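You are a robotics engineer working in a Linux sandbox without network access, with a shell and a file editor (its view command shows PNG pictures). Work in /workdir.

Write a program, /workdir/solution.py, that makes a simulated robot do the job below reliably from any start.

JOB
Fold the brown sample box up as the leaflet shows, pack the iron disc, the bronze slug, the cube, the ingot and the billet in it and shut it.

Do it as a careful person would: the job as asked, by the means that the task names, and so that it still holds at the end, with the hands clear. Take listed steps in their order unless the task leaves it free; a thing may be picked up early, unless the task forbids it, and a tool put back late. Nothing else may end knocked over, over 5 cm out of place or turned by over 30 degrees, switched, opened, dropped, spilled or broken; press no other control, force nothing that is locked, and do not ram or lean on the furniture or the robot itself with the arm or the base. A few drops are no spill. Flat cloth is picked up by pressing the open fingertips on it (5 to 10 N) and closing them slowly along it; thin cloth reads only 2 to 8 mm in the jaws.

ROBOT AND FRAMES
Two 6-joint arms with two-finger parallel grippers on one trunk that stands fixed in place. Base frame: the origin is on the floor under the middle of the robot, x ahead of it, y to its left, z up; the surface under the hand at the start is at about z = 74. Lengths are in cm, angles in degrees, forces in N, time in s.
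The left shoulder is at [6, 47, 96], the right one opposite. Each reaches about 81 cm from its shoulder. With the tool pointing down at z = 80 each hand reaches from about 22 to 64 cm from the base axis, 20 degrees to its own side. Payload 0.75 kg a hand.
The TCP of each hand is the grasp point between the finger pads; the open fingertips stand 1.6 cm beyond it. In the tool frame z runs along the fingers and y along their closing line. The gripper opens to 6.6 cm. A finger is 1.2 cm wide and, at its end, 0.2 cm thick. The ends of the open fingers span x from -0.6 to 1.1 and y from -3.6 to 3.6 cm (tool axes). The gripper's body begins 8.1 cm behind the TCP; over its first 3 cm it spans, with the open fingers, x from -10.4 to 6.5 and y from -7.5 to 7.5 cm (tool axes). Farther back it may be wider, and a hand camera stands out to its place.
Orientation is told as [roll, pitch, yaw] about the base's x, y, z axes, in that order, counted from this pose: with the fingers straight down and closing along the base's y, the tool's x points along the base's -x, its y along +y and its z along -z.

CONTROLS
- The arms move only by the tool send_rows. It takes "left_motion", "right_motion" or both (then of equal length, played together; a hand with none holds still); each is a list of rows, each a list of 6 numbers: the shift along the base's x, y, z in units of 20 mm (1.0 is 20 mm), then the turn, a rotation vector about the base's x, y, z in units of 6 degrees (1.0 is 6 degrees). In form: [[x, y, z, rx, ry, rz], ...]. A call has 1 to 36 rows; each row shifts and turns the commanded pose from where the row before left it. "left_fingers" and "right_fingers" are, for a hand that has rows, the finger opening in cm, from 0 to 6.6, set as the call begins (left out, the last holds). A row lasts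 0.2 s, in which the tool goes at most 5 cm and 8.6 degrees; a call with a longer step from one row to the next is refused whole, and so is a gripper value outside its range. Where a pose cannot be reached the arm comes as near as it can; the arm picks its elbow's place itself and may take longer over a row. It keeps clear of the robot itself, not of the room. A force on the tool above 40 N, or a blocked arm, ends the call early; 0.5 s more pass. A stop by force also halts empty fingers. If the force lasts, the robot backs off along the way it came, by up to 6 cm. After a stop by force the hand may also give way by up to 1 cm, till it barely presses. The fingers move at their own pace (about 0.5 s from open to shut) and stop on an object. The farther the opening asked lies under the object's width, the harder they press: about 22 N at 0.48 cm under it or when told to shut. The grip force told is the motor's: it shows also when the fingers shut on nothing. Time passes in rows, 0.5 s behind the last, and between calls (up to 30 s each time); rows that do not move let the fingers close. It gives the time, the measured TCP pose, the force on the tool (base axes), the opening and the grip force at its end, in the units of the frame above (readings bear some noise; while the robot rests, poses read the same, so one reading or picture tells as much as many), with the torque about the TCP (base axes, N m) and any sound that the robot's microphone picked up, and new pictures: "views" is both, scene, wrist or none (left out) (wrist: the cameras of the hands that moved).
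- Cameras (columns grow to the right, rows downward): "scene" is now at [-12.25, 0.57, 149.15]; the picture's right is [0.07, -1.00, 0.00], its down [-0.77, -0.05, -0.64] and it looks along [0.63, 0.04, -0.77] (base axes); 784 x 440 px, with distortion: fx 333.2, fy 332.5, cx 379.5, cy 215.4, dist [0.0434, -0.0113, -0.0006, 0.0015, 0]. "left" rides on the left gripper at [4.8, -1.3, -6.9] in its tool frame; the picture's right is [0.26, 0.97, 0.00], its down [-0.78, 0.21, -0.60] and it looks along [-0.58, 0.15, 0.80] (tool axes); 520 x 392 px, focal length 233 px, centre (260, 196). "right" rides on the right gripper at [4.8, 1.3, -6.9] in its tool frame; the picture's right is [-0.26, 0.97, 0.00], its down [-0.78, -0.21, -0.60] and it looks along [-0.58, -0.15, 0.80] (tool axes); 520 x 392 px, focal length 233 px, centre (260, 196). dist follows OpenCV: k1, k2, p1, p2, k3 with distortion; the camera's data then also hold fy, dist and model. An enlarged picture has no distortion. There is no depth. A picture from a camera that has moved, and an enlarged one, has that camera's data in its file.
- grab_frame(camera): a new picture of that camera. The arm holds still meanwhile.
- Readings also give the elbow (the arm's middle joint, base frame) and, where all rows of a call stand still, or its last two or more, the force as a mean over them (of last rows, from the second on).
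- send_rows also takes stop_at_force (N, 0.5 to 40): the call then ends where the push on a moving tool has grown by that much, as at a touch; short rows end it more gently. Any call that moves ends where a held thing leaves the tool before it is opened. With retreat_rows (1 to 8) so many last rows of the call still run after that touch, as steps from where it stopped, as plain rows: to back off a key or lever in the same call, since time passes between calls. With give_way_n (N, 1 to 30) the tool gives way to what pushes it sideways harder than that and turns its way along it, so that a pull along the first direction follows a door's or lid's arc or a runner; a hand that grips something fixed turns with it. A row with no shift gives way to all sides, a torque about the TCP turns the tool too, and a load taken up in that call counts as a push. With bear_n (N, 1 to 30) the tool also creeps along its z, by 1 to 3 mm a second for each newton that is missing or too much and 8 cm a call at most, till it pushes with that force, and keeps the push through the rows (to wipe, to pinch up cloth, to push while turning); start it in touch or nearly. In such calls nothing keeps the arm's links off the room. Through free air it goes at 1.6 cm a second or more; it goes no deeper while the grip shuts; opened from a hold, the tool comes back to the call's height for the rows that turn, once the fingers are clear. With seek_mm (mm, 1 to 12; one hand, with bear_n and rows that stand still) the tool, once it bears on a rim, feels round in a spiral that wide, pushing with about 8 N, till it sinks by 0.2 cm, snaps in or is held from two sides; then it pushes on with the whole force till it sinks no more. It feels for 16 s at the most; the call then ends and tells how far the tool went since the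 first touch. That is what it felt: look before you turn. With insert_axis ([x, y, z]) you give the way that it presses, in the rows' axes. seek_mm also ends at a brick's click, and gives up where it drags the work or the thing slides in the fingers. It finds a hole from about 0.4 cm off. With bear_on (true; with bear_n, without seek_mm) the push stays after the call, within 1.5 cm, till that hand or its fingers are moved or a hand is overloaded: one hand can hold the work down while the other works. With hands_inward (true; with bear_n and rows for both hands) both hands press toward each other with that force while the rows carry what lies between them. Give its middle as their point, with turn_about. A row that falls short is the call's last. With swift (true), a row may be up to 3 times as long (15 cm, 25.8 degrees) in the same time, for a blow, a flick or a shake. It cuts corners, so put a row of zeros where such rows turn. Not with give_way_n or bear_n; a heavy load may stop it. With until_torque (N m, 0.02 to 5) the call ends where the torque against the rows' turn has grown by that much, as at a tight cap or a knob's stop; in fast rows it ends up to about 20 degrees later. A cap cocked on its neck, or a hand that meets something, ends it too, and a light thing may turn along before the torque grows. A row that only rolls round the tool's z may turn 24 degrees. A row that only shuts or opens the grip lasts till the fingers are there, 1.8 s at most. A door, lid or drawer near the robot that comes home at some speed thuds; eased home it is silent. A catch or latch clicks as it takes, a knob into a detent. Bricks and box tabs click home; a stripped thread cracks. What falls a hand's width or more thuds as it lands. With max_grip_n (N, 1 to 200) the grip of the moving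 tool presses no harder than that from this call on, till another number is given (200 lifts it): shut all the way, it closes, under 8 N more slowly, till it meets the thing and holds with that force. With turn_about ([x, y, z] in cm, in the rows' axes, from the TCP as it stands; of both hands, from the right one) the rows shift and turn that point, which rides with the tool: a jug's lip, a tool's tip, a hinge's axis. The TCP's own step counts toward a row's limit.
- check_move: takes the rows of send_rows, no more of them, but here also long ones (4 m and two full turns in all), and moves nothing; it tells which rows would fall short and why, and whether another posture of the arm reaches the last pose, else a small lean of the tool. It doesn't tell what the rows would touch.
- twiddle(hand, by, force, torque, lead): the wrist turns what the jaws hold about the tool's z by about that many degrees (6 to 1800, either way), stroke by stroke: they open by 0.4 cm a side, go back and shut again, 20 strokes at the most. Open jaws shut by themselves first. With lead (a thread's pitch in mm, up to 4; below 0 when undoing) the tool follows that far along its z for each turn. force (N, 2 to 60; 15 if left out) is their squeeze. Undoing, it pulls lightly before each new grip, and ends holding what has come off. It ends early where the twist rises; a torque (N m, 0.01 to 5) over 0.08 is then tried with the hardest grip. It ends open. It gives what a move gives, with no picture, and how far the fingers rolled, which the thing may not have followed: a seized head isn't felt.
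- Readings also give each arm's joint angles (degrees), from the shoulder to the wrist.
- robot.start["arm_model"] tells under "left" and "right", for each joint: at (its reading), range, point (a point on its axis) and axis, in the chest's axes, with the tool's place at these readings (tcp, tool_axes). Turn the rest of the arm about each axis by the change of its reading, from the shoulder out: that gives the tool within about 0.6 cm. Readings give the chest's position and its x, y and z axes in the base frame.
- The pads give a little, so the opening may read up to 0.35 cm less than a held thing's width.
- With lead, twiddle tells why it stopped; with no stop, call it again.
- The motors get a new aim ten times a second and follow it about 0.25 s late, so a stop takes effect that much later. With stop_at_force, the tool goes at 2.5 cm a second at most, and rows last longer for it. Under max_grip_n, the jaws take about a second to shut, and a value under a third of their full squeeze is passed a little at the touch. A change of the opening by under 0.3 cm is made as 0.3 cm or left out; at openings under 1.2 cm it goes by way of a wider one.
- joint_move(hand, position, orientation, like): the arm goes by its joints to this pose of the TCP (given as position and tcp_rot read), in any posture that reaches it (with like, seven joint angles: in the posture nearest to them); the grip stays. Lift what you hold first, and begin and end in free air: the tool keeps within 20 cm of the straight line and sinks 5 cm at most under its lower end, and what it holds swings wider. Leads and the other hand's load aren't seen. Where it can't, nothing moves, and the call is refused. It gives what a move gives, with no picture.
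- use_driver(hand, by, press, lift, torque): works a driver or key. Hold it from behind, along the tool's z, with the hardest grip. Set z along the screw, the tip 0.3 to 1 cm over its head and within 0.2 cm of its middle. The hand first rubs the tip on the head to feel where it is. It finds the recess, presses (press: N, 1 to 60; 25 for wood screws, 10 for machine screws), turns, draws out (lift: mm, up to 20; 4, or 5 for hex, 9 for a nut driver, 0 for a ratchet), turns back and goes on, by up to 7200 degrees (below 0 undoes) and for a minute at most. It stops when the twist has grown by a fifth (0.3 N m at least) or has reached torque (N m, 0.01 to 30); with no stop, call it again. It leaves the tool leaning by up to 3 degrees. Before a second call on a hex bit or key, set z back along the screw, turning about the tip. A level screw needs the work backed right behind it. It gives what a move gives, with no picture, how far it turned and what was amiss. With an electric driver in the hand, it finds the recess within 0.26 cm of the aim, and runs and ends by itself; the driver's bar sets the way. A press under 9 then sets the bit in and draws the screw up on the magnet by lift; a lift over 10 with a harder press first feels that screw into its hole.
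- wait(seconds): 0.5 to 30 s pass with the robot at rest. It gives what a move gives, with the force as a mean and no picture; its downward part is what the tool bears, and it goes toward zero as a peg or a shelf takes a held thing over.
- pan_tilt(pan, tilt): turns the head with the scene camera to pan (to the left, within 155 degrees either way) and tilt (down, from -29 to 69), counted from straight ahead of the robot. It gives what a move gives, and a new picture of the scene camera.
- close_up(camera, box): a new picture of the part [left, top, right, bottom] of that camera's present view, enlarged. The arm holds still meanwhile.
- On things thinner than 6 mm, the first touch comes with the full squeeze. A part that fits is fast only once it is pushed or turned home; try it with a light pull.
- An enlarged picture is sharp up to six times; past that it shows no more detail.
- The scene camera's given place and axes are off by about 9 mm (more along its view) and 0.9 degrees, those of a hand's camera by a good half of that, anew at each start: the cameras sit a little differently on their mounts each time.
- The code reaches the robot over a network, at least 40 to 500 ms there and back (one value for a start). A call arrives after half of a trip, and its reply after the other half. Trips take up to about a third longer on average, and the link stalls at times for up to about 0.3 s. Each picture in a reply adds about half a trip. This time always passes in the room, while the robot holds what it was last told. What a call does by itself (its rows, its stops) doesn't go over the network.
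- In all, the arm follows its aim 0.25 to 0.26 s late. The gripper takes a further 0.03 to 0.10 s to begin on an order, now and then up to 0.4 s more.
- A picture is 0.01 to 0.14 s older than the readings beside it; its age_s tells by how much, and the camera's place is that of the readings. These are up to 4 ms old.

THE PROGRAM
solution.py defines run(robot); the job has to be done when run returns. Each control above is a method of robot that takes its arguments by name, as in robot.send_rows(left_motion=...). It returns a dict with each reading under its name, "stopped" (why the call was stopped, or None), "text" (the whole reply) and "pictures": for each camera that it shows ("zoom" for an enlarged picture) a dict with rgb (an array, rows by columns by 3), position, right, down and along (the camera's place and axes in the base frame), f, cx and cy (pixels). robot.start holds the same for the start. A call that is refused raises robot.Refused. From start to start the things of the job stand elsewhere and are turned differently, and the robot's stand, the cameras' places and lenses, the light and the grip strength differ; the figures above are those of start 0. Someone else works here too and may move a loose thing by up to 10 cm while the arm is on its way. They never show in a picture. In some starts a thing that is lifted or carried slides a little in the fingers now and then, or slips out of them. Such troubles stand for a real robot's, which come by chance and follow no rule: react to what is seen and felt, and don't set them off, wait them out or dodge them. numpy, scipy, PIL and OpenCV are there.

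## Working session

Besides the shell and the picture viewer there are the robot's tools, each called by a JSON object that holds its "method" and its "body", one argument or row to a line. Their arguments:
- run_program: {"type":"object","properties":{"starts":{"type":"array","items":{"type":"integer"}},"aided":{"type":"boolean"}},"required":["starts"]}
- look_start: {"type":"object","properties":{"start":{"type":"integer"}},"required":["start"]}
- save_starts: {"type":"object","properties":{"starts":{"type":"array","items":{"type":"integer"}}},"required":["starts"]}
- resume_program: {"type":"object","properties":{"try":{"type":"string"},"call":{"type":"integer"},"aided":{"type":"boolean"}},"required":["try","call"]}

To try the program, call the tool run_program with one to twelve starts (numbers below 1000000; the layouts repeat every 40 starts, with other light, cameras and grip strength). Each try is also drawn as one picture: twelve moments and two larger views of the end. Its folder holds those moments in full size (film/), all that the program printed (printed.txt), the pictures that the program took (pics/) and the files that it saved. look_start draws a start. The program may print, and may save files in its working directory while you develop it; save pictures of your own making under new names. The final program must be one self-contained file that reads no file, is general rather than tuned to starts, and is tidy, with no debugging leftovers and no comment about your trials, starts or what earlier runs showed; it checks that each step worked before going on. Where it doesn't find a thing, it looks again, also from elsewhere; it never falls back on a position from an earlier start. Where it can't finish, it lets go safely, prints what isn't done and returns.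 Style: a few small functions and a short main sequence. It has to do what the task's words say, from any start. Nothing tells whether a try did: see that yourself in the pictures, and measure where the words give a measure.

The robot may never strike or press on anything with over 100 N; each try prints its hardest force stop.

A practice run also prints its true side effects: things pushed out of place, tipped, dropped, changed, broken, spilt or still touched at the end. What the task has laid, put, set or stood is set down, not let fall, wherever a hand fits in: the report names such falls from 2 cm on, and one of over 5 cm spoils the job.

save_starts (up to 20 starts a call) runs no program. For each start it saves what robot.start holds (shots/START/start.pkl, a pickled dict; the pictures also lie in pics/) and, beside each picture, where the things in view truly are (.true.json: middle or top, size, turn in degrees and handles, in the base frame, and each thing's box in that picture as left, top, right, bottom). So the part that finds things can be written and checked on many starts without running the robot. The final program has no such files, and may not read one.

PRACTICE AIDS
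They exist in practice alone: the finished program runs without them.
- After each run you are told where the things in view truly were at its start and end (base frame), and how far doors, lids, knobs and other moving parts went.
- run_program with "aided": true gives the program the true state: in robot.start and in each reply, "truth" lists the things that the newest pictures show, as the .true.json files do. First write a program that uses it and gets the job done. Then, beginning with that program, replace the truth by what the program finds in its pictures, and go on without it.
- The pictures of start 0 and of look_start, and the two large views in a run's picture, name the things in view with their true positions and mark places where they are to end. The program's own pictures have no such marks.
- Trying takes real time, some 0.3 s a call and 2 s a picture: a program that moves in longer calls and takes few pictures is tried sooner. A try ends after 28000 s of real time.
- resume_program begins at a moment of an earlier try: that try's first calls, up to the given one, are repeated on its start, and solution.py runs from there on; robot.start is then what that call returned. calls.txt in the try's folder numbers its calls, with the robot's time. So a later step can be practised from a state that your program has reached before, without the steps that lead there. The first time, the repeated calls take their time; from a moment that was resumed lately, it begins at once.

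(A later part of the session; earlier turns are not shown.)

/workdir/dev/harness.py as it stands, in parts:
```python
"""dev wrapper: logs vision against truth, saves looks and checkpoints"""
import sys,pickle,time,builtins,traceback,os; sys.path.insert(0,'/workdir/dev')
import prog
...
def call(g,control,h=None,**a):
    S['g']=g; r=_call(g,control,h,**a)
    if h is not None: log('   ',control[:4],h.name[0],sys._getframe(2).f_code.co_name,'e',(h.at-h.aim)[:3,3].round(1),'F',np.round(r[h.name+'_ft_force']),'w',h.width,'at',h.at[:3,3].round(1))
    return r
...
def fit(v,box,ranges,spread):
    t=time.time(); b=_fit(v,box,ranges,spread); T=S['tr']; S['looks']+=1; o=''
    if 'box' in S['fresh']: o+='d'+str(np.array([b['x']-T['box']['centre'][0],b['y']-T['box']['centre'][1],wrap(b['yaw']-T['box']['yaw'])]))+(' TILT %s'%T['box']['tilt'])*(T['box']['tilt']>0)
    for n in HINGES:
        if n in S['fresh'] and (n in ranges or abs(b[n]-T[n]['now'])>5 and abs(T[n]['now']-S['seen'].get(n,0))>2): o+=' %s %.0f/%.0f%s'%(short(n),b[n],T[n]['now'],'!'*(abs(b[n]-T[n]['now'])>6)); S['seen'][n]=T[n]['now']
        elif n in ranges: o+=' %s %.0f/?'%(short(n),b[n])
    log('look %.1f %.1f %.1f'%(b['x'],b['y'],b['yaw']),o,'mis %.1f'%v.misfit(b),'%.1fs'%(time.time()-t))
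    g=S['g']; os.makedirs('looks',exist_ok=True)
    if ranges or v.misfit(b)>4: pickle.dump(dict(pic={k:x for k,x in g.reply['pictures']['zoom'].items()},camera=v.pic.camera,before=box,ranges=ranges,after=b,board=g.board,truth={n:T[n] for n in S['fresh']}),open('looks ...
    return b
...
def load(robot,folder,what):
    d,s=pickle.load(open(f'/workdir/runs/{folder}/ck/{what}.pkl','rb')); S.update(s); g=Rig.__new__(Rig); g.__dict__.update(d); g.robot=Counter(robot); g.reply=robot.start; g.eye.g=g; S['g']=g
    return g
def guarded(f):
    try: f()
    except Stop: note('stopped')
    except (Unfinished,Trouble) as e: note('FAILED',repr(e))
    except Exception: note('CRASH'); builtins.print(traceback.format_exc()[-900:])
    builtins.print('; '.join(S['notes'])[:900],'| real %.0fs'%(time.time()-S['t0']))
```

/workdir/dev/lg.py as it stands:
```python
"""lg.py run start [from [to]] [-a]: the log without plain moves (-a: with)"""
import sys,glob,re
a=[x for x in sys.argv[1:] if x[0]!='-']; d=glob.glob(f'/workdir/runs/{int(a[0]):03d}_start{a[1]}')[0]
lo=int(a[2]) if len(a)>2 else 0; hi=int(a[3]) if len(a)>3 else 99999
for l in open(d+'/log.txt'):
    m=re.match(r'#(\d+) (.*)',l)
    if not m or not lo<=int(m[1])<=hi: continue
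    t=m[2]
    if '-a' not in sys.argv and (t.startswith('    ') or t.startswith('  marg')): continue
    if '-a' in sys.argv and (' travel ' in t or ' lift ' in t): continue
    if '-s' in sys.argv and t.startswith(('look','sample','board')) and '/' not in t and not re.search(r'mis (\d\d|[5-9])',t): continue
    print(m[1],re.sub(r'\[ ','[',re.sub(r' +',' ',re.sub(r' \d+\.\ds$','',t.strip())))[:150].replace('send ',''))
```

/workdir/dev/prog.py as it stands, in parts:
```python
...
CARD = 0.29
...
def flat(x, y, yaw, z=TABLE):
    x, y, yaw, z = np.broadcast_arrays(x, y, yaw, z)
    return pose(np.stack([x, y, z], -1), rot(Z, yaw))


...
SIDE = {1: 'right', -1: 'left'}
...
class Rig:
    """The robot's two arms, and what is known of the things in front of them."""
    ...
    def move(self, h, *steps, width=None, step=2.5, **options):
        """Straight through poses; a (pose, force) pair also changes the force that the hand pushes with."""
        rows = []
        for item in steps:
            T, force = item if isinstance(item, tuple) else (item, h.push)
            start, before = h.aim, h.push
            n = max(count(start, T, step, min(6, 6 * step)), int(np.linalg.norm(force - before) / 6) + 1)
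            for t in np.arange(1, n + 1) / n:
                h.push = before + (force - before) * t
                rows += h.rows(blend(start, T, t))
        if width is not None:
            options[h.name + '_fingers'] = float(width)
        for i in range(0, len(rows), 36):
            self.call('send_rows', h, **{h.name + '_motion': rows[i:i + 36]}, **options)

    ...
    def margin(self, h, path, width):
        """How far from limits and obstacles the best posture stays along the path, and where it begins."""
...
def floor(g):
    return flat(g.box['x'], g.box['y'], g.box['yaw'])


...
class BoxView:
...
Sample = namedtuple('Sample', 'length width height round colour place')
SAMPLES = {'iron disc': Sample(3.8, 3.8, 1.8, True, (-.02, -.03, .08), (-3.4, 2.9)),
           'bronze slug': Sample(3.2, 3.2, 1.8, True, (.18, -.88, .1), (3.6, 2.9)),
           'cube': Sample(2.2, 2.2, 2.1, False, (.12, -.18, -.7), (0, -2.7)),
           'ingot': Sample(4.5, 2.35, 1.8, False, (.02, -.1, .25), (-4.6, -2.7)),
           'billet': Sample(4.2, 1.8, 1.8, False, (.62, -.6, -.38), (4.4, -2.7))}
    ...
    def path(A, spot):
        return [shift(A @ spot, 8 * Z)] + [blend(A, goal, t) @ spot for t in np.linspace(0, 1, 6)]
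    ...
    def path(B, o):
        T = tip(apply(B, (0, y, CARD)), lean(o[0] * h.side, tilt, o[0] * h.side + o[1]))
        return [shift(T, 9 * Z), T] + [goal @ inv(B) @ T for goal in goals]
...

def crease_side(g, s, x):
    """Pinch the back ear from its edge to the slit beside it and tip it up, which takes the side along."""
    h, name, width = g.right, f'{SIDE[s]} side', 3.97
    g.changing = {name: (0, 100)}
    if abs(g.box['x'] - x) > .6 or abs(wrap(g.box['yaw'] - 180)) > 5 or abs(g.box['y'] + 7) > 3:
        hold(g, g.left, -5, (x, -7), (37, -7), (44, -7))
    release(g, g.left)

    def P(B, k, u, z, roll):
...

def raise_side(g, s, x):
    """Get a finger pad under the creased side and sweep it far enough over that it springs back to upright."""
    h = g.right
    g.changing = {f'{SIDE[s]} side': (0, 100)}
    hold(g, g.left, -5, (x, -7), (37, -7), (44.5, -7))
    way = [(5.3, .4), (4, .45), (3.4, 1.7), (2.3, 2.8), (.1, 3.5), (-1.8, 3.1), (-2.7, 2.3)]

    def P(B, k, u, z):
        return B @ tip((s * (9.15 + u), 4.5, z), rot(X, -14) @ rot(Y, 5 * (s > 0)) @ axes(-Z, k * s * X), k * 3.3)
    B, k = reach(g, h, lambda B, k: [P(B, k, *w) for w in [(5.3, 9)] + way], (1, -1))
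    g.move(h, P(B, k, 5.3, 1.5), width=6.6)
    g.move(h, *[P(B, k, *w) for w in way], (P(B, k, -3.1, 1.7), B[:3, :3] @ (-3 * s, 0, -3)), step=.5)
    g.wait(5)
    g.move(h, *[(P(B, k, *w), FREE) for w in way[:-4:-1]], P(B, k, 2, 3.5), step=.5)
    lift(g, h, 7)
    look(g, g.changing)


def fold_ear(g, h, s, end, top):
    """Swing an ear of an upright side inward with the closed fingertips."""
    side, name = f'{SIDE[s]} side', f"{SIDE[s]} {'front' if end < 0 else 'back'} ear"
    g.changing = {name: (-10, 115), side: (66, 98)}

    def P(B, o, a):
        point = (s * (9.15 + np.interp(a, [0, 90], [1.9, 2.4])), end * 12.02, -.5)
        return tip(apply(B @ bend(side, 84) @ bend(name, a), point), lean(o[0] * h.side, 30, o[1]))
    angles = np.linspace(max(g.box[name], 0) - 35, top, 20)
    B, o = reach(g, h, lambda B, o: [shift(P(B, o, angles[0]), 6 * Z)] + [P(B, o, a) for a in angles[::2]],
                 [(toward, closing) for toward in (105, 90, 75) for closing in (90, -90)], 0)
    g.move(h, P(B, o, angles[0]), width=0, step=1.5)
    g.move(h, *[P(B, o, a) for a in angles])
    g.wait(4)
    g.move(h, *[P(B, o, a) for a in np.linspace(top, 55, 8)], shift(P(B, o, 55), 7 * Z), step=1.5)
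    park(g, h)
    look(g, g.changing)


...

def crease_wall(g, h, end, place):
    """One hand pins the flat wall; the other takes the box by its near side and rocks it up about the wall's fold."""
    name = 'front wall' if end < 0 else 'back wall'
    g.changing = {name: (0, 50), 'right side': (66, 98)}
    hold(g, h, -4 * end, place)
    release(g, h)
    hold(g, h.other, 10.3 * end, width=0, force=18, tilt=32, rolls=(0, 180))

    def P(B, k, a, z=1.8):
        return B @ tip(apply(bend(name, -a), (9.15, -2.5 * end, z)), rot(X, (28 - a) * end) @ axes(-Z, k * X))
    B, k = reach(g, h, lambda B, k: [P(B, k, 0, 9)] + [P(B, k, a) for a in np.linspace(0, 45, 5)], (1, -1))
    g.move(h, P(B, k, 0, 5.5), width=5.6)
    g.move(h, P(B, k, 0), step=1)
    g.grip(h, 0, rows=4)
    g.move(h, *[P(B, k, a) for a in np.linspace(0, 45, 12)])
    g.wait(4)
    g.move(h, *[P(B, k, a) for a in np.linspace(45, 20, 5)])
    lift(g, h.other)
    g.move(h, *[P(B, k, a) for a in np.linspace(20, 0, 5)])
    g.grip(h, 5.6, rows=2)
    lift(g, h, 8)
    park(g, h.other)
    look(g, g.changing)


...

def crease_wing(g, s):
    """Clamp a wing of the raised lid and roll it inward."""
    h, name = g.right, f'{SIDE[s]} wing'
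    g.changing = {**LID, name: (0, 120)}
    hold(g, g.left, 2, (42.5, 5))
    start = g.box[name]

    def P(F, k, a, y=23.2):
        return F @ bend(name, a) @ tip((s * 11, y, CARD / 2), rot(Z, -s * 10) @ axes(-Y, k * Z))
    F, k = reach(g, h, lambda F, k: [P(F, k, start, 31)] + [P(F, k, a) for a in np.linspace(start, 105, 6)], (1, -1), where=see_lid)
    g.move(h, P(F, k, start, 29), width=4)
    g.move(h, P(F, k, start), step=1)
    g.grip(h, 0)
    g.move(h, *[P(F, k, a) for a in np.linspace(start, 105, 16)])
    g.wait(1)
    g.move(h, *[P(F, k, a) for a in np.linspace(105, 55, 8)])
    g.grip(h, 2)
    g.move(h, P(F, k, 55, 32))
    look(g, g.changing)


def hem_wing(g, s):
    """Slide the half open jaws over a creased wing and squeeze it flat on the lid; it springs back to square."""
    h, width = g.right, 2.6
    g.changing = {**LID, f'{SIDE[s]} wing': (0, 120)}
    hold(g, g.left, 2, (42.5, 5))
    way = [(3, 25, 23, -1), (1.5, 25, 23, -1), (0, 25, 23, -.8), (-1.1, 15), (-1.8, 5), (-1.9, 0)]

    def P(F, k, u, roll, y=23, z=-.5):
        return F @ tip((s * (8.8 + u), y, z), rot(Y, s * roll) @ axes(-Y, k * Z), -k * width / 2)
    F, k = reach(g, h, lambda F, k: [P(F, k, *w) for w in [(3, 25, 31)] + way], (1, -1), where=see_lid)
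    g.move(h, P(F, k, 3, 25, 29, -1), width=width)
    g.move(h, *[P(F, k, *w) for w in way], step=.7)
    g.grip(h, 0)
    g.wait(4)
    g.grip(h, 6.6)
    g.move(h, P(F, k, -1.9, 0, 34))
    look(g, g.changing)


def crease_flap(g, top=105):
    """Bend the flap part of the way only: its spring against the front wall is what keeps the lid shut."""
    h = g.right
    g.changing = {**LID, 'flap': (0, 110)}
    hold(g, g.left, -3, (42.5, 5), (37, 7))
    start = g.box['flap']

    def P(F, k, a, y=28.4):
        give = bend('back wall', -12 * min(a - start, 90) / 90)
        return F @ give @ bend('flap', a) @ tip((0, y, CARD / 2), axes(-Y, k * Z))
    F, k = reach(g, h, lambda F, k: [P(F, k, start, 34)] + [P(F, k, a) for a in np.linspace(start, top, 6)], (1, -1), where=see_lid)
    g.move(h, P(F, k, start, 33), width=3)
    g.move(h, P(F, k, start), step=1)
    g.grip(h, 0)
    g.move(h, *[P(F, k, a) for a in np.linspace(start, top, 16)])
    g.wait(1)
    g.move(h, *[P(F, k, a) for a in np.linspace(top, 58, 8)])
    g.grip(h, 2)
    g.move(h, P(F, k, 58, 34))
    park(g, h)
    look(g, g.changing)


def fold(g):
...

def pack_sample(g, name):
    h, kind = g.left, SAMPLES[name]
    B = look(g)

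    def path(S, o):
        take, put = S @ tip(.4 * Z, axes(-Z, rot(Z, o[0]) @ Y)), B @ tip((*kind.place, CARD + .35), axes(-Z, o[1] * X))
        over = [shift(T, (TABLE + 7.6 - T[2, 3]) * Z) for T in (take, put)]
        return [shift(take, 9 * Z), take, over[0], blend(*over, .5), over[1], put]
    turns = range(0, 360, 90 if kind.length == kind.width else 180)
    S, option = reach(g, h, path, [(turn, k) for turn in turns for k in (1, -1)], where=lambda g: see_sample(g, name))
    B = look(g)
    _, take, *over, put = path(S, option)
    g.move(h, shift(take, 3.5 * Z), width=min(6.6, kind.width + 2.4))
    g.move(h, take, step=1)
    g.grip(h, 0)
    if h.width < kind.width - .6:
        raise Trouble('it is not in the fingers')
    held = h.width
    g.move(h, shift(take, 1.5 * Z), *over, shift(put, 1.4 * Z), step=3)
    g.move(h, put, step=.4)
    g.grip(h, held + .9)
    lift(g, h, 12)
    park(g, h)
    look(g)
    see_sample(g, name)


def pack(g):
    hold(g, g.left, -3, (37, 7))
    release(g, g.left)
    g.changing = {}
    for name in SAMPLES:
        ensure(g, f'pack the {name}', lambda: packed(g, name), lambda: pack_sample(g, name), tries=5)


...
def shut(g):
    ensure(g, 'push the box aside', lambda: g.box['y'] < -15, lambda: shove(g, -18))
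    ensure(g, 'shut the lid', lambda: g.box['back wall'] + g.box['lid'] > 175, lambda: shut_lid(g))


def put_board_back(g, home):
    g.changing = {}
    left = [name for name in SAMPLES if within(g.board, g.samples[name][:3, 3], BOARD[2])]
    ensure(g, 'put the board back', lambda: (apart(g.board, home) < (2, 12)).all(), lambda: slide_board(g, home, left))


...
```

```bash
cd /workdir; sed -i "s/'!'\*(abs(b\[n\]-T\[n\]\['now'\])>6)/'!'*int(abs(b[n]-T[n]['now'])>6)/; s/\*(T\['box'\]\['tilt'\]>0)/*int(T['box']['tilt']>0)/; s/format_exc()\[-900:\]/format_exc()[-400:]/" dev/harness.py
cat > dev/dry.py <<'E'
"""kinematic dry run of the steps after calibration, with looks that report what is expected"""
import sys,pickle,os,time; sys.path.insert(0,'/workdir/dev'); os.chdir('/tmp')
import prog
from prog import *
np.set_printoptions(precision=1,suppress=True,linewidth=200)
d,_=pickle.load(open(f'/workdir/runs/{sys.argv[1]}/ck/crease the left side.pkl','rb'))
g=Rig.__new__(Rig); g.__dict__.update(d); N=[0,0]
def call(g,control,h=None,**a):
    N[0]+=1
    if h:
        h.q,h.at=h.q_aim,h.aim; w=a.get(h.name+'_fingers')
        if w is not None: h.width=w if w>0 else {'crease_side':3.95,'pack_sample':4.}.get(sys._getframe(2).f_code.co_name if sys._getframe(2).f_code.co_name!='grip' else sys._getframe(3).f_code.co_name,.3)
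        if control=='send_rows':
            rows=np.array(a[h.name+'_motion']); assert len(rows)<=36 and np.linalg.norm(rows[:,:3],axis=1).max()<2.5 and np.linalg.norm(rows[:,3:],axis=1).max()<8.6/6
    g.reply={'text':'heard: click','stopped':None,h.name+'_ft_force':[0,0,0]} if h else {'text':''}
    return g.reply
Rig.call=call
def look(g,ranges={},*a,**k):
    f=sys._getframe(1); n=f.f_code.co_name; L=f.f_locals; N[1]+=1; b=g.box
    if n=='crease_side': b[L['name']]=20
    if n=='raise_side': b[SIDE[L['s']]+' side']=83
    if n=='fold_ear': b[L['name']]=75 if L['end']<0 else 95
    if n=='crease_wall': b[L['name']]=17
    if n=='crease_wing': b[L['name']]=52
    if n=='hem_wing': b[SIDE[L['s']]+' wing']=101
    if n=='crease_flap': b['flap']=54
    if n=='shove': b.update(x=37.5,y=L['y'])
    if n=='pack_sample' and 'held' in L: g.samples[L['name']]=floor(g)@flat(*SAMPLES[L['name']].place,0,CARD)
    return floor(g)
prog.look=look
for n in SAMPLES: g.samples[n]=g.board@flat(*{'iron disc':(4,8.5),'bronze slug':(-4,4.2),'cube':(4,0),'ingot':(-4,-4.2),'billet':(4,-8.5)}[n],0,1)
prog.see_sample=lambda g,n,*a,**k:g.samples[n]; prog.see_board=lambda g:g.board
_a=Rig.approach
def approach(g,h,path,options,width=5):
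    if len(options)>1:
        m=max(g.margin(h,path(o),width)[0] for o in options)
        if m<8: print('   margin',round(m,1),h.name,sys._getframe(2).f_code.co_name)
    return _a(g,h,path,options,width)
Rig.approach=approach
_e=prog.ensure
def ensure(g,what,*a,**k): print(what,N,end='; '); _e(g,what,*a,**k)
prog.ensure=ensure
prog.fold(g); prog.pack(g); prog.shut(g); prog.put_board_back(g,flat(41,8,86)); print('done',N)
E
python3 dev/dry.py 093_start18; grep STEP runs/093_start*/log.txt | grep crease; python3 dev/lg.py 93 0 86 -a
```

```text
crease the left side [0, 0]; runs/093_start0/log.txt:#100 STEP crease the left side t=127
runs/093_start18/log.txt:#100 STEP crease the left side t=176
runs/093_start3/log.txt:#89 STEP crease the left side t=108
runs/093_start6/log.txt:#100 STEP crease the left side t=120
89 look 37.1 -9.0 183.9 d[-0.16 0.26 -0.06] mis 0.4
89 RETRY lay the blank out
90 look 37.1 -9.0 183.9 d[-0.17 0.25 -0.05] mis 0.4
91 margins r [-13. -5. 20. 20. -14. -19. -99. -99.] [34. 40. 72. 0. 68. -117.]
92 look 37.1 -9.1 183.9 d[-0.17 0.25 -0.06] mis 0.5
93 r land e [-0.1 0.1 -0.1] F [1. 1. 1.] w 5.02 at [48.9 -18.4 76.9]
94 r land e [-0.2 0.1 -0. ] F [-0. -1. 24.] w 4.9 at [48.8 -18.4 76. ]
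95 r drag e [-0.3 -0.2 -0. ] F [-5. -12. 21.] w 5.09 at [48.9 -17.4 76. ]
96 r drag e [-0. 0. -0.] F [6. 4. 25.] w 5.09 at [48.9 -17.3 76. ]
100 look 37.6 -7.6 181.2 d[-0.13 0.26 0.24] mis 0.5
100 STEP crease the left side t=127
101 look 37.6 -7.6 181.2 d[-0.13 0.25 0.21] mis 0.5
102 margins r [7. -99.] [34. 49. 57. 4. 81. -59.]
103 look 37.6 -7.6 181.2 d[-0.13 0.26 0.22] mis 0.4
104 r crease_side e [-0.1 0.1 -0. ] F [2. 2. 2.] w 5.02 at [49.9 -16.6 78.4]
105 r crease_side e [-0.2 0.1 -0.1] F [1. 0. 2.] w 3.99 at [49.8 -16.6 77.3]
106 r crease_side e [0.2 -0. 0.2] F [9. 5. -1.] w 4.03 at [48.8 -16.8 76. ]
107 r crease_side e [0.2 0. 0.2] F [6. 4. 15.] w 3.95 at [48.5 -16.7 75.7]
108 r crease_side e [-0.2 -0.1 0.1] F [-3. -1. 9.] w 3.84 at [48.4 -16.8 75.7]
109 r crease_side e [0. 0.1 0. ] F [3. 1. 6.] w 3.84 at [46.7 -16.8 76.8]
111 r crease_side e [0.1 -0.1 0. ] F [-4. -4. 2.] w 3.84 at [47.7 -17. 76.4]
112 r grip e [0.3 -0.2 0.2] F [-1. -2. 6.] w 4.6 at [48. -17. 76.5]
113 r crease_side e [-0.1 -0.1 -0.2] F [5. 3. -3.] w 4.64 at [46.4 -17. 78.9]
116 PRINT CRASHTraceback (most recent call last):
  File "/workdir/dev/dry.py", line 43, in <module>
    prog.fold(g); prog.pack(g); prog.shut(g); prog.put_board_back(g,flat(41,8,86)); print('done',N)
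    ~~~~~~~~~^^^
  File "/workdir/dev/prog.py", line 1215, in fold
    step(f'crease the {SIDE[s]} side', f'{SIDE[s]} side', 11, crease_side, s, x)
    ~~~~^^^^^^^^^^^^^^^^^^^^^^^^^^^^^^^^^^^^^^^^^^^^^^^^^^^^^^^^^^^^^^^^^^^^^^^^
  File "/workdir/dev/prog.py", line 1213, in step
    ensure(g, what, lambda: g.box[name] >= least, lambda: act(g, *arguments))
    ~~~~~~^^^^^^^^^^^^^^^^^^^^^^^^^^^^^^^^^^^^^^^^^^^^^^^^^^^^^^^^^^^^^^^^^^^
  File "/workdir/dev/dry.py", line 41, in ensure
    def ensure(g,what,*a,**k): print(what,N,end='; '); _e(g,what,*a,**k)
                                                       ~~^^^^^^^^^^^^^^^
  File "/workdir/dev/prog.py", line 801, in ensure
    act()
    ~~~^^
  File "/workdir/dev/prog.py", line 1213, in <lambda>
    ensure(g, what, lambda: g.box[name] >= least, lambda: act(g, *arguments))
                                                          ~~~^^^^^^^^^^^^^^^
  File "/workdir/dev/prog.py", line 966, in crease_side
    B, k = reach(g, h, path, (s, -s))
           ~~~~~^^^^^^^^^^^^^^^^^^^^^
  File "/workdir/dev/prog.py", line 829, in reach
    B = where(g)
  File "/workdir/dev/prog.py", line 602, in look
    view = BoxView(g, g.eye.photo(box_points(g.box), margin))
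                      ~~~~~~~~~~~^^^^^^^^^^^^^^^^^^^^^^^^^^^
  File "/workdir/dev/prog.py", line 442, in photo
    reply = self.g.call('close_up', camera='scene', box=box.astype(int).ravel().tolist())
            ^^^^^^^^^^^
AttributeError: 'NoneType' object has no attribute 'call'
```

```bash
cd /workdir; sed -i 's/^prog.look=look$/prog.look=look; prog.reach.__defaults__=tuple(look if callable(v) else v for v in prog.reach.__defaults__)/' dev/dry.py; time python3 dev/dry.py 093_start18 2>&1 | tail -30;  python3 dev/dry.py 093_start3 2>&1 | tail -30
```

```text
crease the left side [0, 0];    margin 7.1 right crease_side
raise the left side [13, 3]; crease the right side [25, 9];    margin 6.2 right crease_side
raise the right side [42, 13]; fold the left front ear in [52, 18]; fold the right front ear in [65, 24]; crease the front wall [73, 28]; roll the front wall over [92, 33];    margin 5.8 left roll_over
fold the left back ear in [122, 38]; fold the right back ear in [133, 44];    margin 7.4 right fold_ear
crease the back wall [139, 47];    margin 6.1 left crease_wall
raise the back wall [163, 54];    margin 5.6 right raise_lid
crease the right wing [177, 60]; fold the right wing [188, 64]; crease the left wing [195, 67]; fold the left wing [206, 70]; fold the flap [213, 73]; pack the iron disc [232, 79]; pack the bronze slug [242, 82]; pack the cube [252, 85]; pack the ingot [262, 88]; pack the billet [272, 91]; push the box aside [282, 94]; shut the lid [289, 97]; put the board back [298, 101]; done [306, 101]
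crease the left side [0, 0];    margin 7.1 right crease_side
raise the left side [20, 6]; crease the right side [30, 11];    margin 6.2 right crease_side
raise the right side [47, 15]; fold the left front ear in [57, 20]; fold the right front ear in [70, 26]; crease the front wall [78, 30]; roll the front wall over [97, 35];    margin 5.6 left roll_over
fold the left back ear in [127, 40]; fold the right back ear in [138, 46];    margin 7.4 right fold_ear
crease the back wall [144, 49];    margin 6.1 left crease_wall
raise the back wall [168, 56];    margin 5.6 right raise_lid
crease the right wing [182, 62]; fold the right wing [193, 66]; crease the left wing [200, 69]; fold the left wing [211, 72]; fold the flap [218, 75]; pack the iron disc [239, 81]; pack the bronze slug [249, 84]; pack the cube [259, 87]; pack the ingot [269, 90]; pack the billet [279, 93]; push the box aside [289, 96]; shut the lid [296, 99]; put the board back [305, 103]; done [313, 103]
real	0m3.020s
user	0m3.029s
sys	0m0.123s
```

{"method": "run_program", "body": {
  "starts": [0,3,6,18],
  "aided": true
}}

```text
start 0: the program ran to its end; ended at 860 s after 549 calls; force stops 0; side effects: samples tray was pushed out of place; sample box is still touched; picture: runs/094_start0/film.png
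truly, at the start (base frame, cm): brown sample box middle [40.3, -19.9, 74.1], turned -179.0 degrees; iron disc middle [47.8, 10.4, 75.9], turned -101.0 degrees; brown sample box inside top [40.3, -20.1, 74.3], turned -179.0 degrees; bronze slug middle [43.4, 18.3, 75.9], turned -94.0 degrees; cube middle [39.4, 10.2, 76.0], turned -87.0 degrees; ingot middle [35.0, 18.1, 75.9], turned -80.0 degrees; billet middle [31.0, 10.0, 75.9], turned -73.0 degrees; round robin board middle [39.2, 14.2, 74.5], turned -89.0 degrees; brown sample box inner wall middle [40.1, -4.4, 74.1], turned to 0.0 degrees (shut 90.0, open 0.0); brown sample box right side middle [28.9, -20.1, 74.1], turned to 0.0 degrees (shut 90.0, open 0.0); brown sample box right front ear middle [28.7, -9.4, 74.1], turned to -0.0 degrees (shut 90.0, open 0.0); brown sample box wall top middle [40.1, -6.9, 74.1], turned to -0.0 degrees (shut 90.0, open 0.0); brown sample box front wall middle [40.1, -9.5, 74.1], turned to -0.0 degrees (shut 90.0, open 0.0); brown sample box right back ear middle [29.0, -30.5, 74.1], turned to 0.0 degrees (shut 90.0, open 0.0); brown sample box back wall middle [40.4, -30.4, 74.1], turned to -0.0 degrees (shut 90.0, open 0.0); brown sample box left side middle [51.7, -19.8, 74.1], turned to 0.0 degrees (shut 90.0, open 0.0)
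truly, at the end (base frame, cm): brown sample box middle [42.2, 4.5, 74.1], turned 168.0 degrees; iron disc middle [50.1, 22.8, 75.9], turned -99.0 degrees; bronze slug middle [45.5, 30.5, 75.9], turned -92.0 degrees; cube middle [41.7, 22.3, 76.0], turned -85.0 degrees; ingot middle [37.1, 30.1, 75.9], turned -78.0 degrees; billet middle [33.3, 21.9, 75.9], turned -71.0 degrees; brown sample box left side middle [51.3, 2.5, 76.4], turned to 86.0 degrees (shut 90.0, open 0.0); brown sample box inner wall middle [44.0, 13.0, 78.8], turned to 62.5 degrees (shut 90.0, open 0.0); brown sample box left back ear middle [47.1, -4.6, 76.6], turned to 90.6 degrees (shut 90.0, open 0.0); brown sample box back wall middle [40.0, -5.3, 75.5], turned to 37.0 degrees (shut 90.0, open 0.0); brown sample box front wall middle [44.2, 13.9, 75.9], turned to 50.1 degrees (shut 90.0, open 0.0); brown sample box left front ear middle [50.2, 11.0, 76.6], turned to 83.9 degrees (shut 90.0, open 0.0); brown sample box right side middle [33.2, 6.4, 76.4], turned to 88.9 degrees (shut 90.0, open 0.0); brown sample box right back ear middle [34.0, -1.7, 76.4], turned to 90.7 degrees (shut 90.0, open 0.0); brown sample box right front ear middle [37.7, 13.6, 76.5], turned to 86.2 degrees (shut 90.0, open 0.0); brown sample box wall top middle [44.5, 15.2, 77.9], turned to 54.0 degrees (shut 90.0, open 0.0)
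truly, parts that move: brown sample box inner wall turns from 90 (shut) to 0 (open) degrees: 0 at the start, 0 to 108.6 on the way, 62.5 at the end; brown sample box right side turns from 90 (shut) to 0 (open) degrees: 0 at the start, 0 to 151.5 on the way, 88.9 at the end; brown sample box right front ear turns from 90 (shut) to 0 (open) degrees: -0 at the start, -47.8 to 130 on the way, 86.2 at the end; brown sample box wall top turns from 90 (shut) to 0 (open) degrees: -0 at the start, -0 to 97.6 on the way, 54 at the end; brown sample box front wall turns from 90 (shut) to 0 (open) degrees: -0 at the start, -0 to 89.9 on the way, 50.1 at the end; brown sample box right back ear turns from 90 (shut) to 0 (open) degrees: 0 at the start, -47.7 to 157.5 on the way, 90.7 at the end; brown sample box back wall turns from 90 (shut) to 0 (open) degrees: -0 at the start, -1.4 to 82.9 on the way, 37 at the end; brown sample box left side turns from 90 (shut) to 0 (open) degrees: 0 at the start, -0.1 to 145.6 on the way, 86 at the end
#89 retry lay the blank out; #134 retry raise the left side; #187 retry raise the right side; #197 retry raise the right side; #460 retry crease the left wing; #475 retry crease the left wing; #505 retry fold the left wing; #528 retry fold the left wing; #549 retry fold the left wing; #549 stopped | real 1199s

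start 3: the program ran to its end; ended at 223 s after 161 calls; force stops 0; side effects: samples tray was pushed out of place; sample box is still touched; picture: runs/094_start3/film.png
truly, at the start (base frame, cm): brown sample box middle [32.6, -16.5, 74.1], turned -147.0 degrees; iron disc middle [35.2, 9.7, 75.9], turned -151.0 degrees; brown sample box inside top [32.7, -16.6, 74.3], turned -147.0 degrees; bronze slug middle [38.4, 18.1, 75.9], turned -144.0 degrees; cube middle [29.7, 16.0, 76.0], turned -137.0 degrees; ingot middle [32.9, 24.4, 75.9], turned -130.0 degrees; billet middle [24.1, 22.3, 75.9], turned -123.0 degrees; brown sample box front wall middle [26.9, -7.7, 74.1], turned to -0.0 degrees (shut 90.0, open 0.0); brown sample box wall top middle [25.5, -5.5, 74.1], turned to -0.0 degrees (shut 90.0, open 0.0); brown sample box inner wall middle [24.2, -3.4, 74.1], turned to 0.0 degrees (shut 90.0, open 0.0); brown sample box left front ear middle [36.4, -1.3, 74.1], turned to -0.0 degrees (shut 90.0, open 0.0); round robin board middle [32.6, 18.7, 74.5], turned -139.0 degrees; brown sample box left side middle [42.2, -10.3, 74.1], turned to 0.0 degrees (shut 90.0, open 0.0); brown sample box right front ear middle [17.2, -13.6, 74.1], turned to -0.0 degrees (shut 90.0, open 0.0); brown sample box right side middle [23.0, -22.6, 74.1], turned to 0.0 degrees (shut 90.0, open 0.0); brown sample box back wall middle [38.2, -25.2, 74.1], turned to -0.0 degrees (shut 90.0, open 0.0)
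truly, at the end (base frame, cm): brown sample box middle [38.8, -6.5, 74.1], turned 180.0 degrees; iron disc middle [44.8, 24.1, 75.9], turned -145.0 degrees; brown sample box inside top [38.8, -6.7, 74.3], turned 180.0 degrees; bronze slug middle [47.2, 32.8, 75.9], turned -138.0 degrees; cube middle [38.7, 29.9, 76.0], turned -131.0 degrees; ingot middle [41.1, 38.6, 75.9], turned -124.0 degrees; billet middle [32.6, 35.7, 75.9], turned -117.0 degrees; brown sample box front wall middle [38.9, 3.9, 74.2], turned to 0.1 degrees (shut 90.0, open 0.0); brown sample box wall top middle [38.9, 6.5, 74.2], turned to -0.0 degrees (shut 90.0, open 0.0); brown sample box inner wall middle [38.9, 9.1, 74.2], turned to -0.0 degrees (shut 90.0, open 0.0); brown sample box left back ear middle [48.6, -16.8, 76.4], turned to -10.4 degrees (shut 90.0, open 0.0); brown sample box left side middle [48.2, -6.5, 76.4], turned to 86.1 degrees (shut 90.0, open 0.0); brown sample box left front ear middle [48.7, 4.1, 76.4], turned to -10.3 degrees (shut 90.0, open 0.0); brown sample box right front ear middle [27.5, 4.2, 74.2], turned to 0.2 degrees (shut 90.0, open 0.0); brown sample box right side middle [27.4, -6.5, 74.2], turned to 0.1 degrees (shut 90.0, open 0.0); brown sample box back wall middle [38.8, -16.9, 74.1], turned to 0.0 degrees (shut 90.0, open 0.0)
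truly, parts that move: brown sample box front wall turns from 90 (shut) to 0 (open) degrees: -0 at the start, -0 to 0.2 on the way, 0.1 at the end; brown sample box wall top turns from 90 (shut) to 0 (open) degrees: -0 at the start, -0 to -0 on the way, -0 at the end; brown sample box inner wall turns from 90 (shut) to 0 (open) degrees: 0 at the start, 0 to 0 on the way, -0 at the end; brown sample box left front ear turns from 90 (shut) to 0 (open) degrees: -0 at the start, -25.6 to -0 on the way, -10.3 at the end; brown sample box left side turns from 90 (shut) to 0 (open) degrees: 0 at the start, -0.7 to 145.3 on the way, 86.1 at the end; brown sample box right front ear turns from 90 (shut) to 0 (open) degrees: -0 at the start, -0 to 0.2 on the way, 0.2 at the end; brown sample box right side turns from 90 (shut) to 0 (open) degrees: 0 at the start, 0 to 0.1 on the way, 0.1 at the end; brown sample box back wall turns from 90 (shut) to 0 (open) degrees: -0 at the start, -0.7 to -0 on the way, 0 at the end
#116 raise the left side: refused: it found no way there; nothing moved; #123 letting go: stopped (right hand): the arm was blocked; the commanded pose is now the measured one; #132 retry raise the left side; #150 retry raise the left side; #160 retry raise the left side; #160 stopped | real 263s

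start 6: the program ran to its end; ended at 228 s after 166 calls; force stops 0; side effects: samples tray was pushed out of place; sample box is still touched; picture: runs/094_start6/film.png
truly, at the start (base frame, cm): brown sample box middle [45.3, -25.9, 74.1], turned 130.0 degrees; iron disc middle [56.1, 12.7, 75.9], turned -25.0 degrees; brown sample box inside top [45.1, -26.0, 74.3], turned 130.0 degrees; bronze slug middle [47.3, 10.4, 75.9], turned -18.0 degrees; cube middle [54.1, 4.5, 76.0], turned -11.0 degrees; ingot middle [45.4, 2.2, 75.9], turned -4.0 degrees; billet middle [52.2, -3.7, 75.9], turned 3.0 degrees; brown sample box right back ear middle [30.0, -23.7, 74.1], turned to 0.0 degrees (shut 90.0, open 0.0); brown sample box right side middle [38.0, -17.1, 74.1], turned to 0.0 degrees (shut 90.0, open 0.0); brown sample box back wall middle [37.2, -32.5, 74.1], turned to -0.0 degrees (shut 90.0, open 0.0); brown sample box right lid wing middle [22.7, -31.0, 74.1], turned to 0.0 degrees (shut 90.0, open 0.0); round robin board middle [50.2, 5.3, 74.5], turned -13.0 degrees; brown sample box lid middle [29.6, -38.8, 74.1], turned to 0.0 degrees (shut 90.0, open 0.0); brown sample box right front ear middle [46.2, -10.3, 74.1], turned to -0.0 degrees (shut 90.0, open 0.0); brown sample box front wall middle [53.3, -19.2, 74.1], turned to -0.0 degrees (shut 90.0, open 0.0); brown sample box left back ear middle [44.5, -41.3, 74.1], turned to 0.0 degrees (shut 90.0, open 0.0)
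truly, at the end (base frame, cm): brown sample box middle [37.2, -7.0, 74.1], turned 178.0 degrees; brown sample box inside top [37.2, -7.2, 74.3], turned 178.0 degrees; bronze slug middle [41.7, 36.2, 75.9], turned -17.0 degrees; cube middle [48.7, 30.5, 76.0], turned -10.0 degrees; ingot middle [40.0, 28.0, 75.9], turned -3.0 degrees; billet middle [47.0, 22.2, 75.9], turned 4.0 degrees; brown sample box front wall middle [37.6, 3.4, 74.2], turned to 0.1 degrees (shut 90.0, open 0.0); brown sample box wall top middle [37.7, 6.0, 74.2], turned to -0.0 degrees (shut 90.0, open 0.0); brown sample box inner wall middle [37.8, 8.6, 74.2], turned to -0.0 degrees (shut 90.0, open 0.0); brown sample box left back ear middle [46.7, -17.6, 76.4], turned to -12.7 degrees (shut 90.0, open 0.0); brown sample box left front ear middle [47.5, 3.3, 76.4], turned to -12.7 degrees (shut 90.0, open 0.0); brown sample box left side middle [46.5, -7.3, 76.4], turned to 87.0 degrees (shut 90.0, open 0.0); brown sample box right front ear middle [26.2, 4.1, 74.2], turned to 0.1 degrees (shut 90.0, open 0.0); brown sample box right side middle [25.8, -6.6, 74.2], turned to 0.0 degrees (shut 90.0, open 0.0); brown sample box back wall middle [36.9, -17.4, 74.1], turned to 0.0 degrees (shut 90.0, open 0.0); brown sample box left lid wing middle [47.0, -27.9, 74.2], turned to 0.0 degrees (shut 90.0, open 0.0)
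truly, parts that move: brown sample box right back ear turns from 90 (shut) to 0 (open) degrees: 0 at the start, 0 to 0.1 on the way, 0.1 at the end; brown sample box right side turns from 90 (shut) to 0 (open) degrees: 0 at the start, 0 to 0 on the way, 0 at the end; brown sample box back wall turns from 90 (shut) to 0 (open) degrees: -0 at the start, -0.4 to -0 on the way, 0 at the end; brown sample box right lid wing turns from 90 (shut) to 0 (open) degrees: 0 at the start, 0 to 0 on the way, 0 at the end; brown sample box lid turns from 90 (shut) to 0 (open) degrees: 0 at the start, 0 to 0.3 on the way, 0.2 at the end; brown sample box right front ear turns from 90 (shut) to 0 (open) degrees: -0 at the start, -0 to 0.1 on the way, 0.1 at the end; brown sample box front wall turns from 90 (shut) to 0 (open) degrees: -0 at the start, -0 to 0.1 on the way, 0.1 at the end; brown sample box left back ear turns from 90 (shut) to 0 (open) degrees: 0 at the start, -27.9 to 0.5 on the way, -12.7 at the end
#89 retry lay the blank out; #134 retry raise the left side; #150 retry raise the left side; #166 retry raise the left side; #166 stopped | real 283s

start 18: the program ran to its end; ended at 320 s after 164 calls; force stops 0; side effects: samples tray was pushed out of place; sample box is still touched; picture: runs/094_start18/film.png
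truly, at the start (base frame, cm): brown sample box middle [35.9, -24.2, 74.1], turned 161.0 degrees; iron disc middle [32.8, 13.0, 75.9], turned 74.0 degrees; brown sample box inside top [35.9, -24.4, 74.3], turned 161.0 degrees; bronze slug middle [36.5, 4.7, 75.9], turned 81.0 degrees; cube middle [41.2, 12.4, 76.0], turned 88.0 degrees; ingot middle [44.9, 4.2, 75.9], turned 95.0 degrees; billet middle [49.6, 11.9, 75.9], turned 102.0 degrees; brown sample box right side middle [25.1, -20.6, 74.1], turned to 0.0 degrees (shut 90.0, open 0.0); brown sample box right front ear middle [28.5, -10.4, 74.1], turned to -0.0 degrees (shut 90.0, open 0.0); brown sample box front wall middle [39.2, -14.3, 74.1], turned to -0.0 degrees (shut 90.0, open 0.0); brown sample box wall top middle [40.1, -11.9, 74.1], turned to -0.0 degrees (shut 90.0, open 0.0); brown sample box inner wall middle [40.9, -9.5, 74.1], turned to 0.0 degrees (shut 90.0, open 0.0); round robin board middle [41.0, 8.4, 74.5], turned 86.0 degrees; brown sample box right back ear middle [21.8, -30.4, 74.1], turned to 0.0 degrees (shut 90.0, open 0.0); brown sample box back wall middle [32.6, -34.1, 74.1], turned to -0.0 degrees (shut 90.0, open 0.0); brown sample box left side middle [46.7, -27.8, 74.1], turned to 0.0 degrees (shut 90.0, open 0.0)
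truly, at the end (base frame, cm): brown sample box middle [37.8, -6.9, 74.1], turned 179.0 degrees; iron disc middle [33.1, 31.4, 75.9], turned 75.0 degrees; brown sample box inside top [37.8, -7.1, 74.3], turned 179.0 degrees; bronze slug middle [36.9, 23.2, 75.9], turned 82.0 degrees; cube middle [41.5, 31.0, 76.0], turned 89.0 degrees; ingot middle [45.3, 22.8, 75.9], turned 96.0 degrees; billet middle [49.9, 30.5, 75.9], turned 103.0 degrees; brown sample box front wall middle [37.9, 3.5, 74.2], turned to 0.1 degrees (shut 90.0, open 0.0); brown sample box wall top middle [38.0, 6.1, 74.2], turned to 0.0 degrees (shut 90.0, open 0.0); brown sample box inner wall middle [38.0, 8.7, 74.2], turned to -0.0 degrees (shut 90.0, open 0.0); brown sample box left front ear middle [47.8, 3.6, 76.4], turned to -12.9 degrees (shut 90.0, open 0.0); brown sample box left back ear middle [47.4, -17.3, 76.4], turned to -12.9 degrees (shut 90.0, open 0.0); brown sample box left side middle [47.0, -7.0, 76.4], turned to 87.2 degrees (shut 90.0, open 0.0); brown sample box right front ear middle [26.5, 4.0, 74.2], turned to 0.1 degrees (shut 90.0, open 0.0); brown sample box right side middle [26.4, -6.7, 74.2], turned to 0.0 degrees (shut 90.0, open 0.0); brown sample box back wall middle [37.6, -17.3, 74.1], turned to 0.0 degrees (shut 90.0, open 0.0)
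truly, parts that move: brown sample box right side turns from 90 (shut) to 0 (open) degrees: 0 at the start, 0 to 0 on the way, 0 at the end; brown sample box right front ear turns from 90 (shut) to 0 (open) degrees: -0 at the start, -0 to 0.1 on the way, 0.1 at the end; brown sample box front wall turns from 90 (shut) to 0 (open) degrees: -0 at the start, -0 to 0.1 on the way, 0.1 at the end; brown sample box wall top turns from 90 (shut) to 0 (open) degrees: -0 at the start, -0 to -0 on the way, 0 at the end; brown sample box inner wall turns from 90 (shut) to 0 (open) degrees: 0 at the start, 0 to 0 on the way, -0 at the end; brown sample box right back ear turns from 90 (shut) to 0 (open) degrees: 0 at the start, 0 to 0 on the way, 0 at the end; brown sample box back wall turns from 90 (shut) to 0 (open) degrees: -0 at the start, -0.4 to -0 on the way, 0 at the end; brown sample box left side turns from 90 (shut) to 0 (open) degrees: 0 at the start, -0.8 to 146.5 on the way, 87.2 at the end
#89 retry lay the blank out; #144 retry raise the left side; #154 retry raise the left side; #164 retry raise the left side; #164 stopped | real 346s
```

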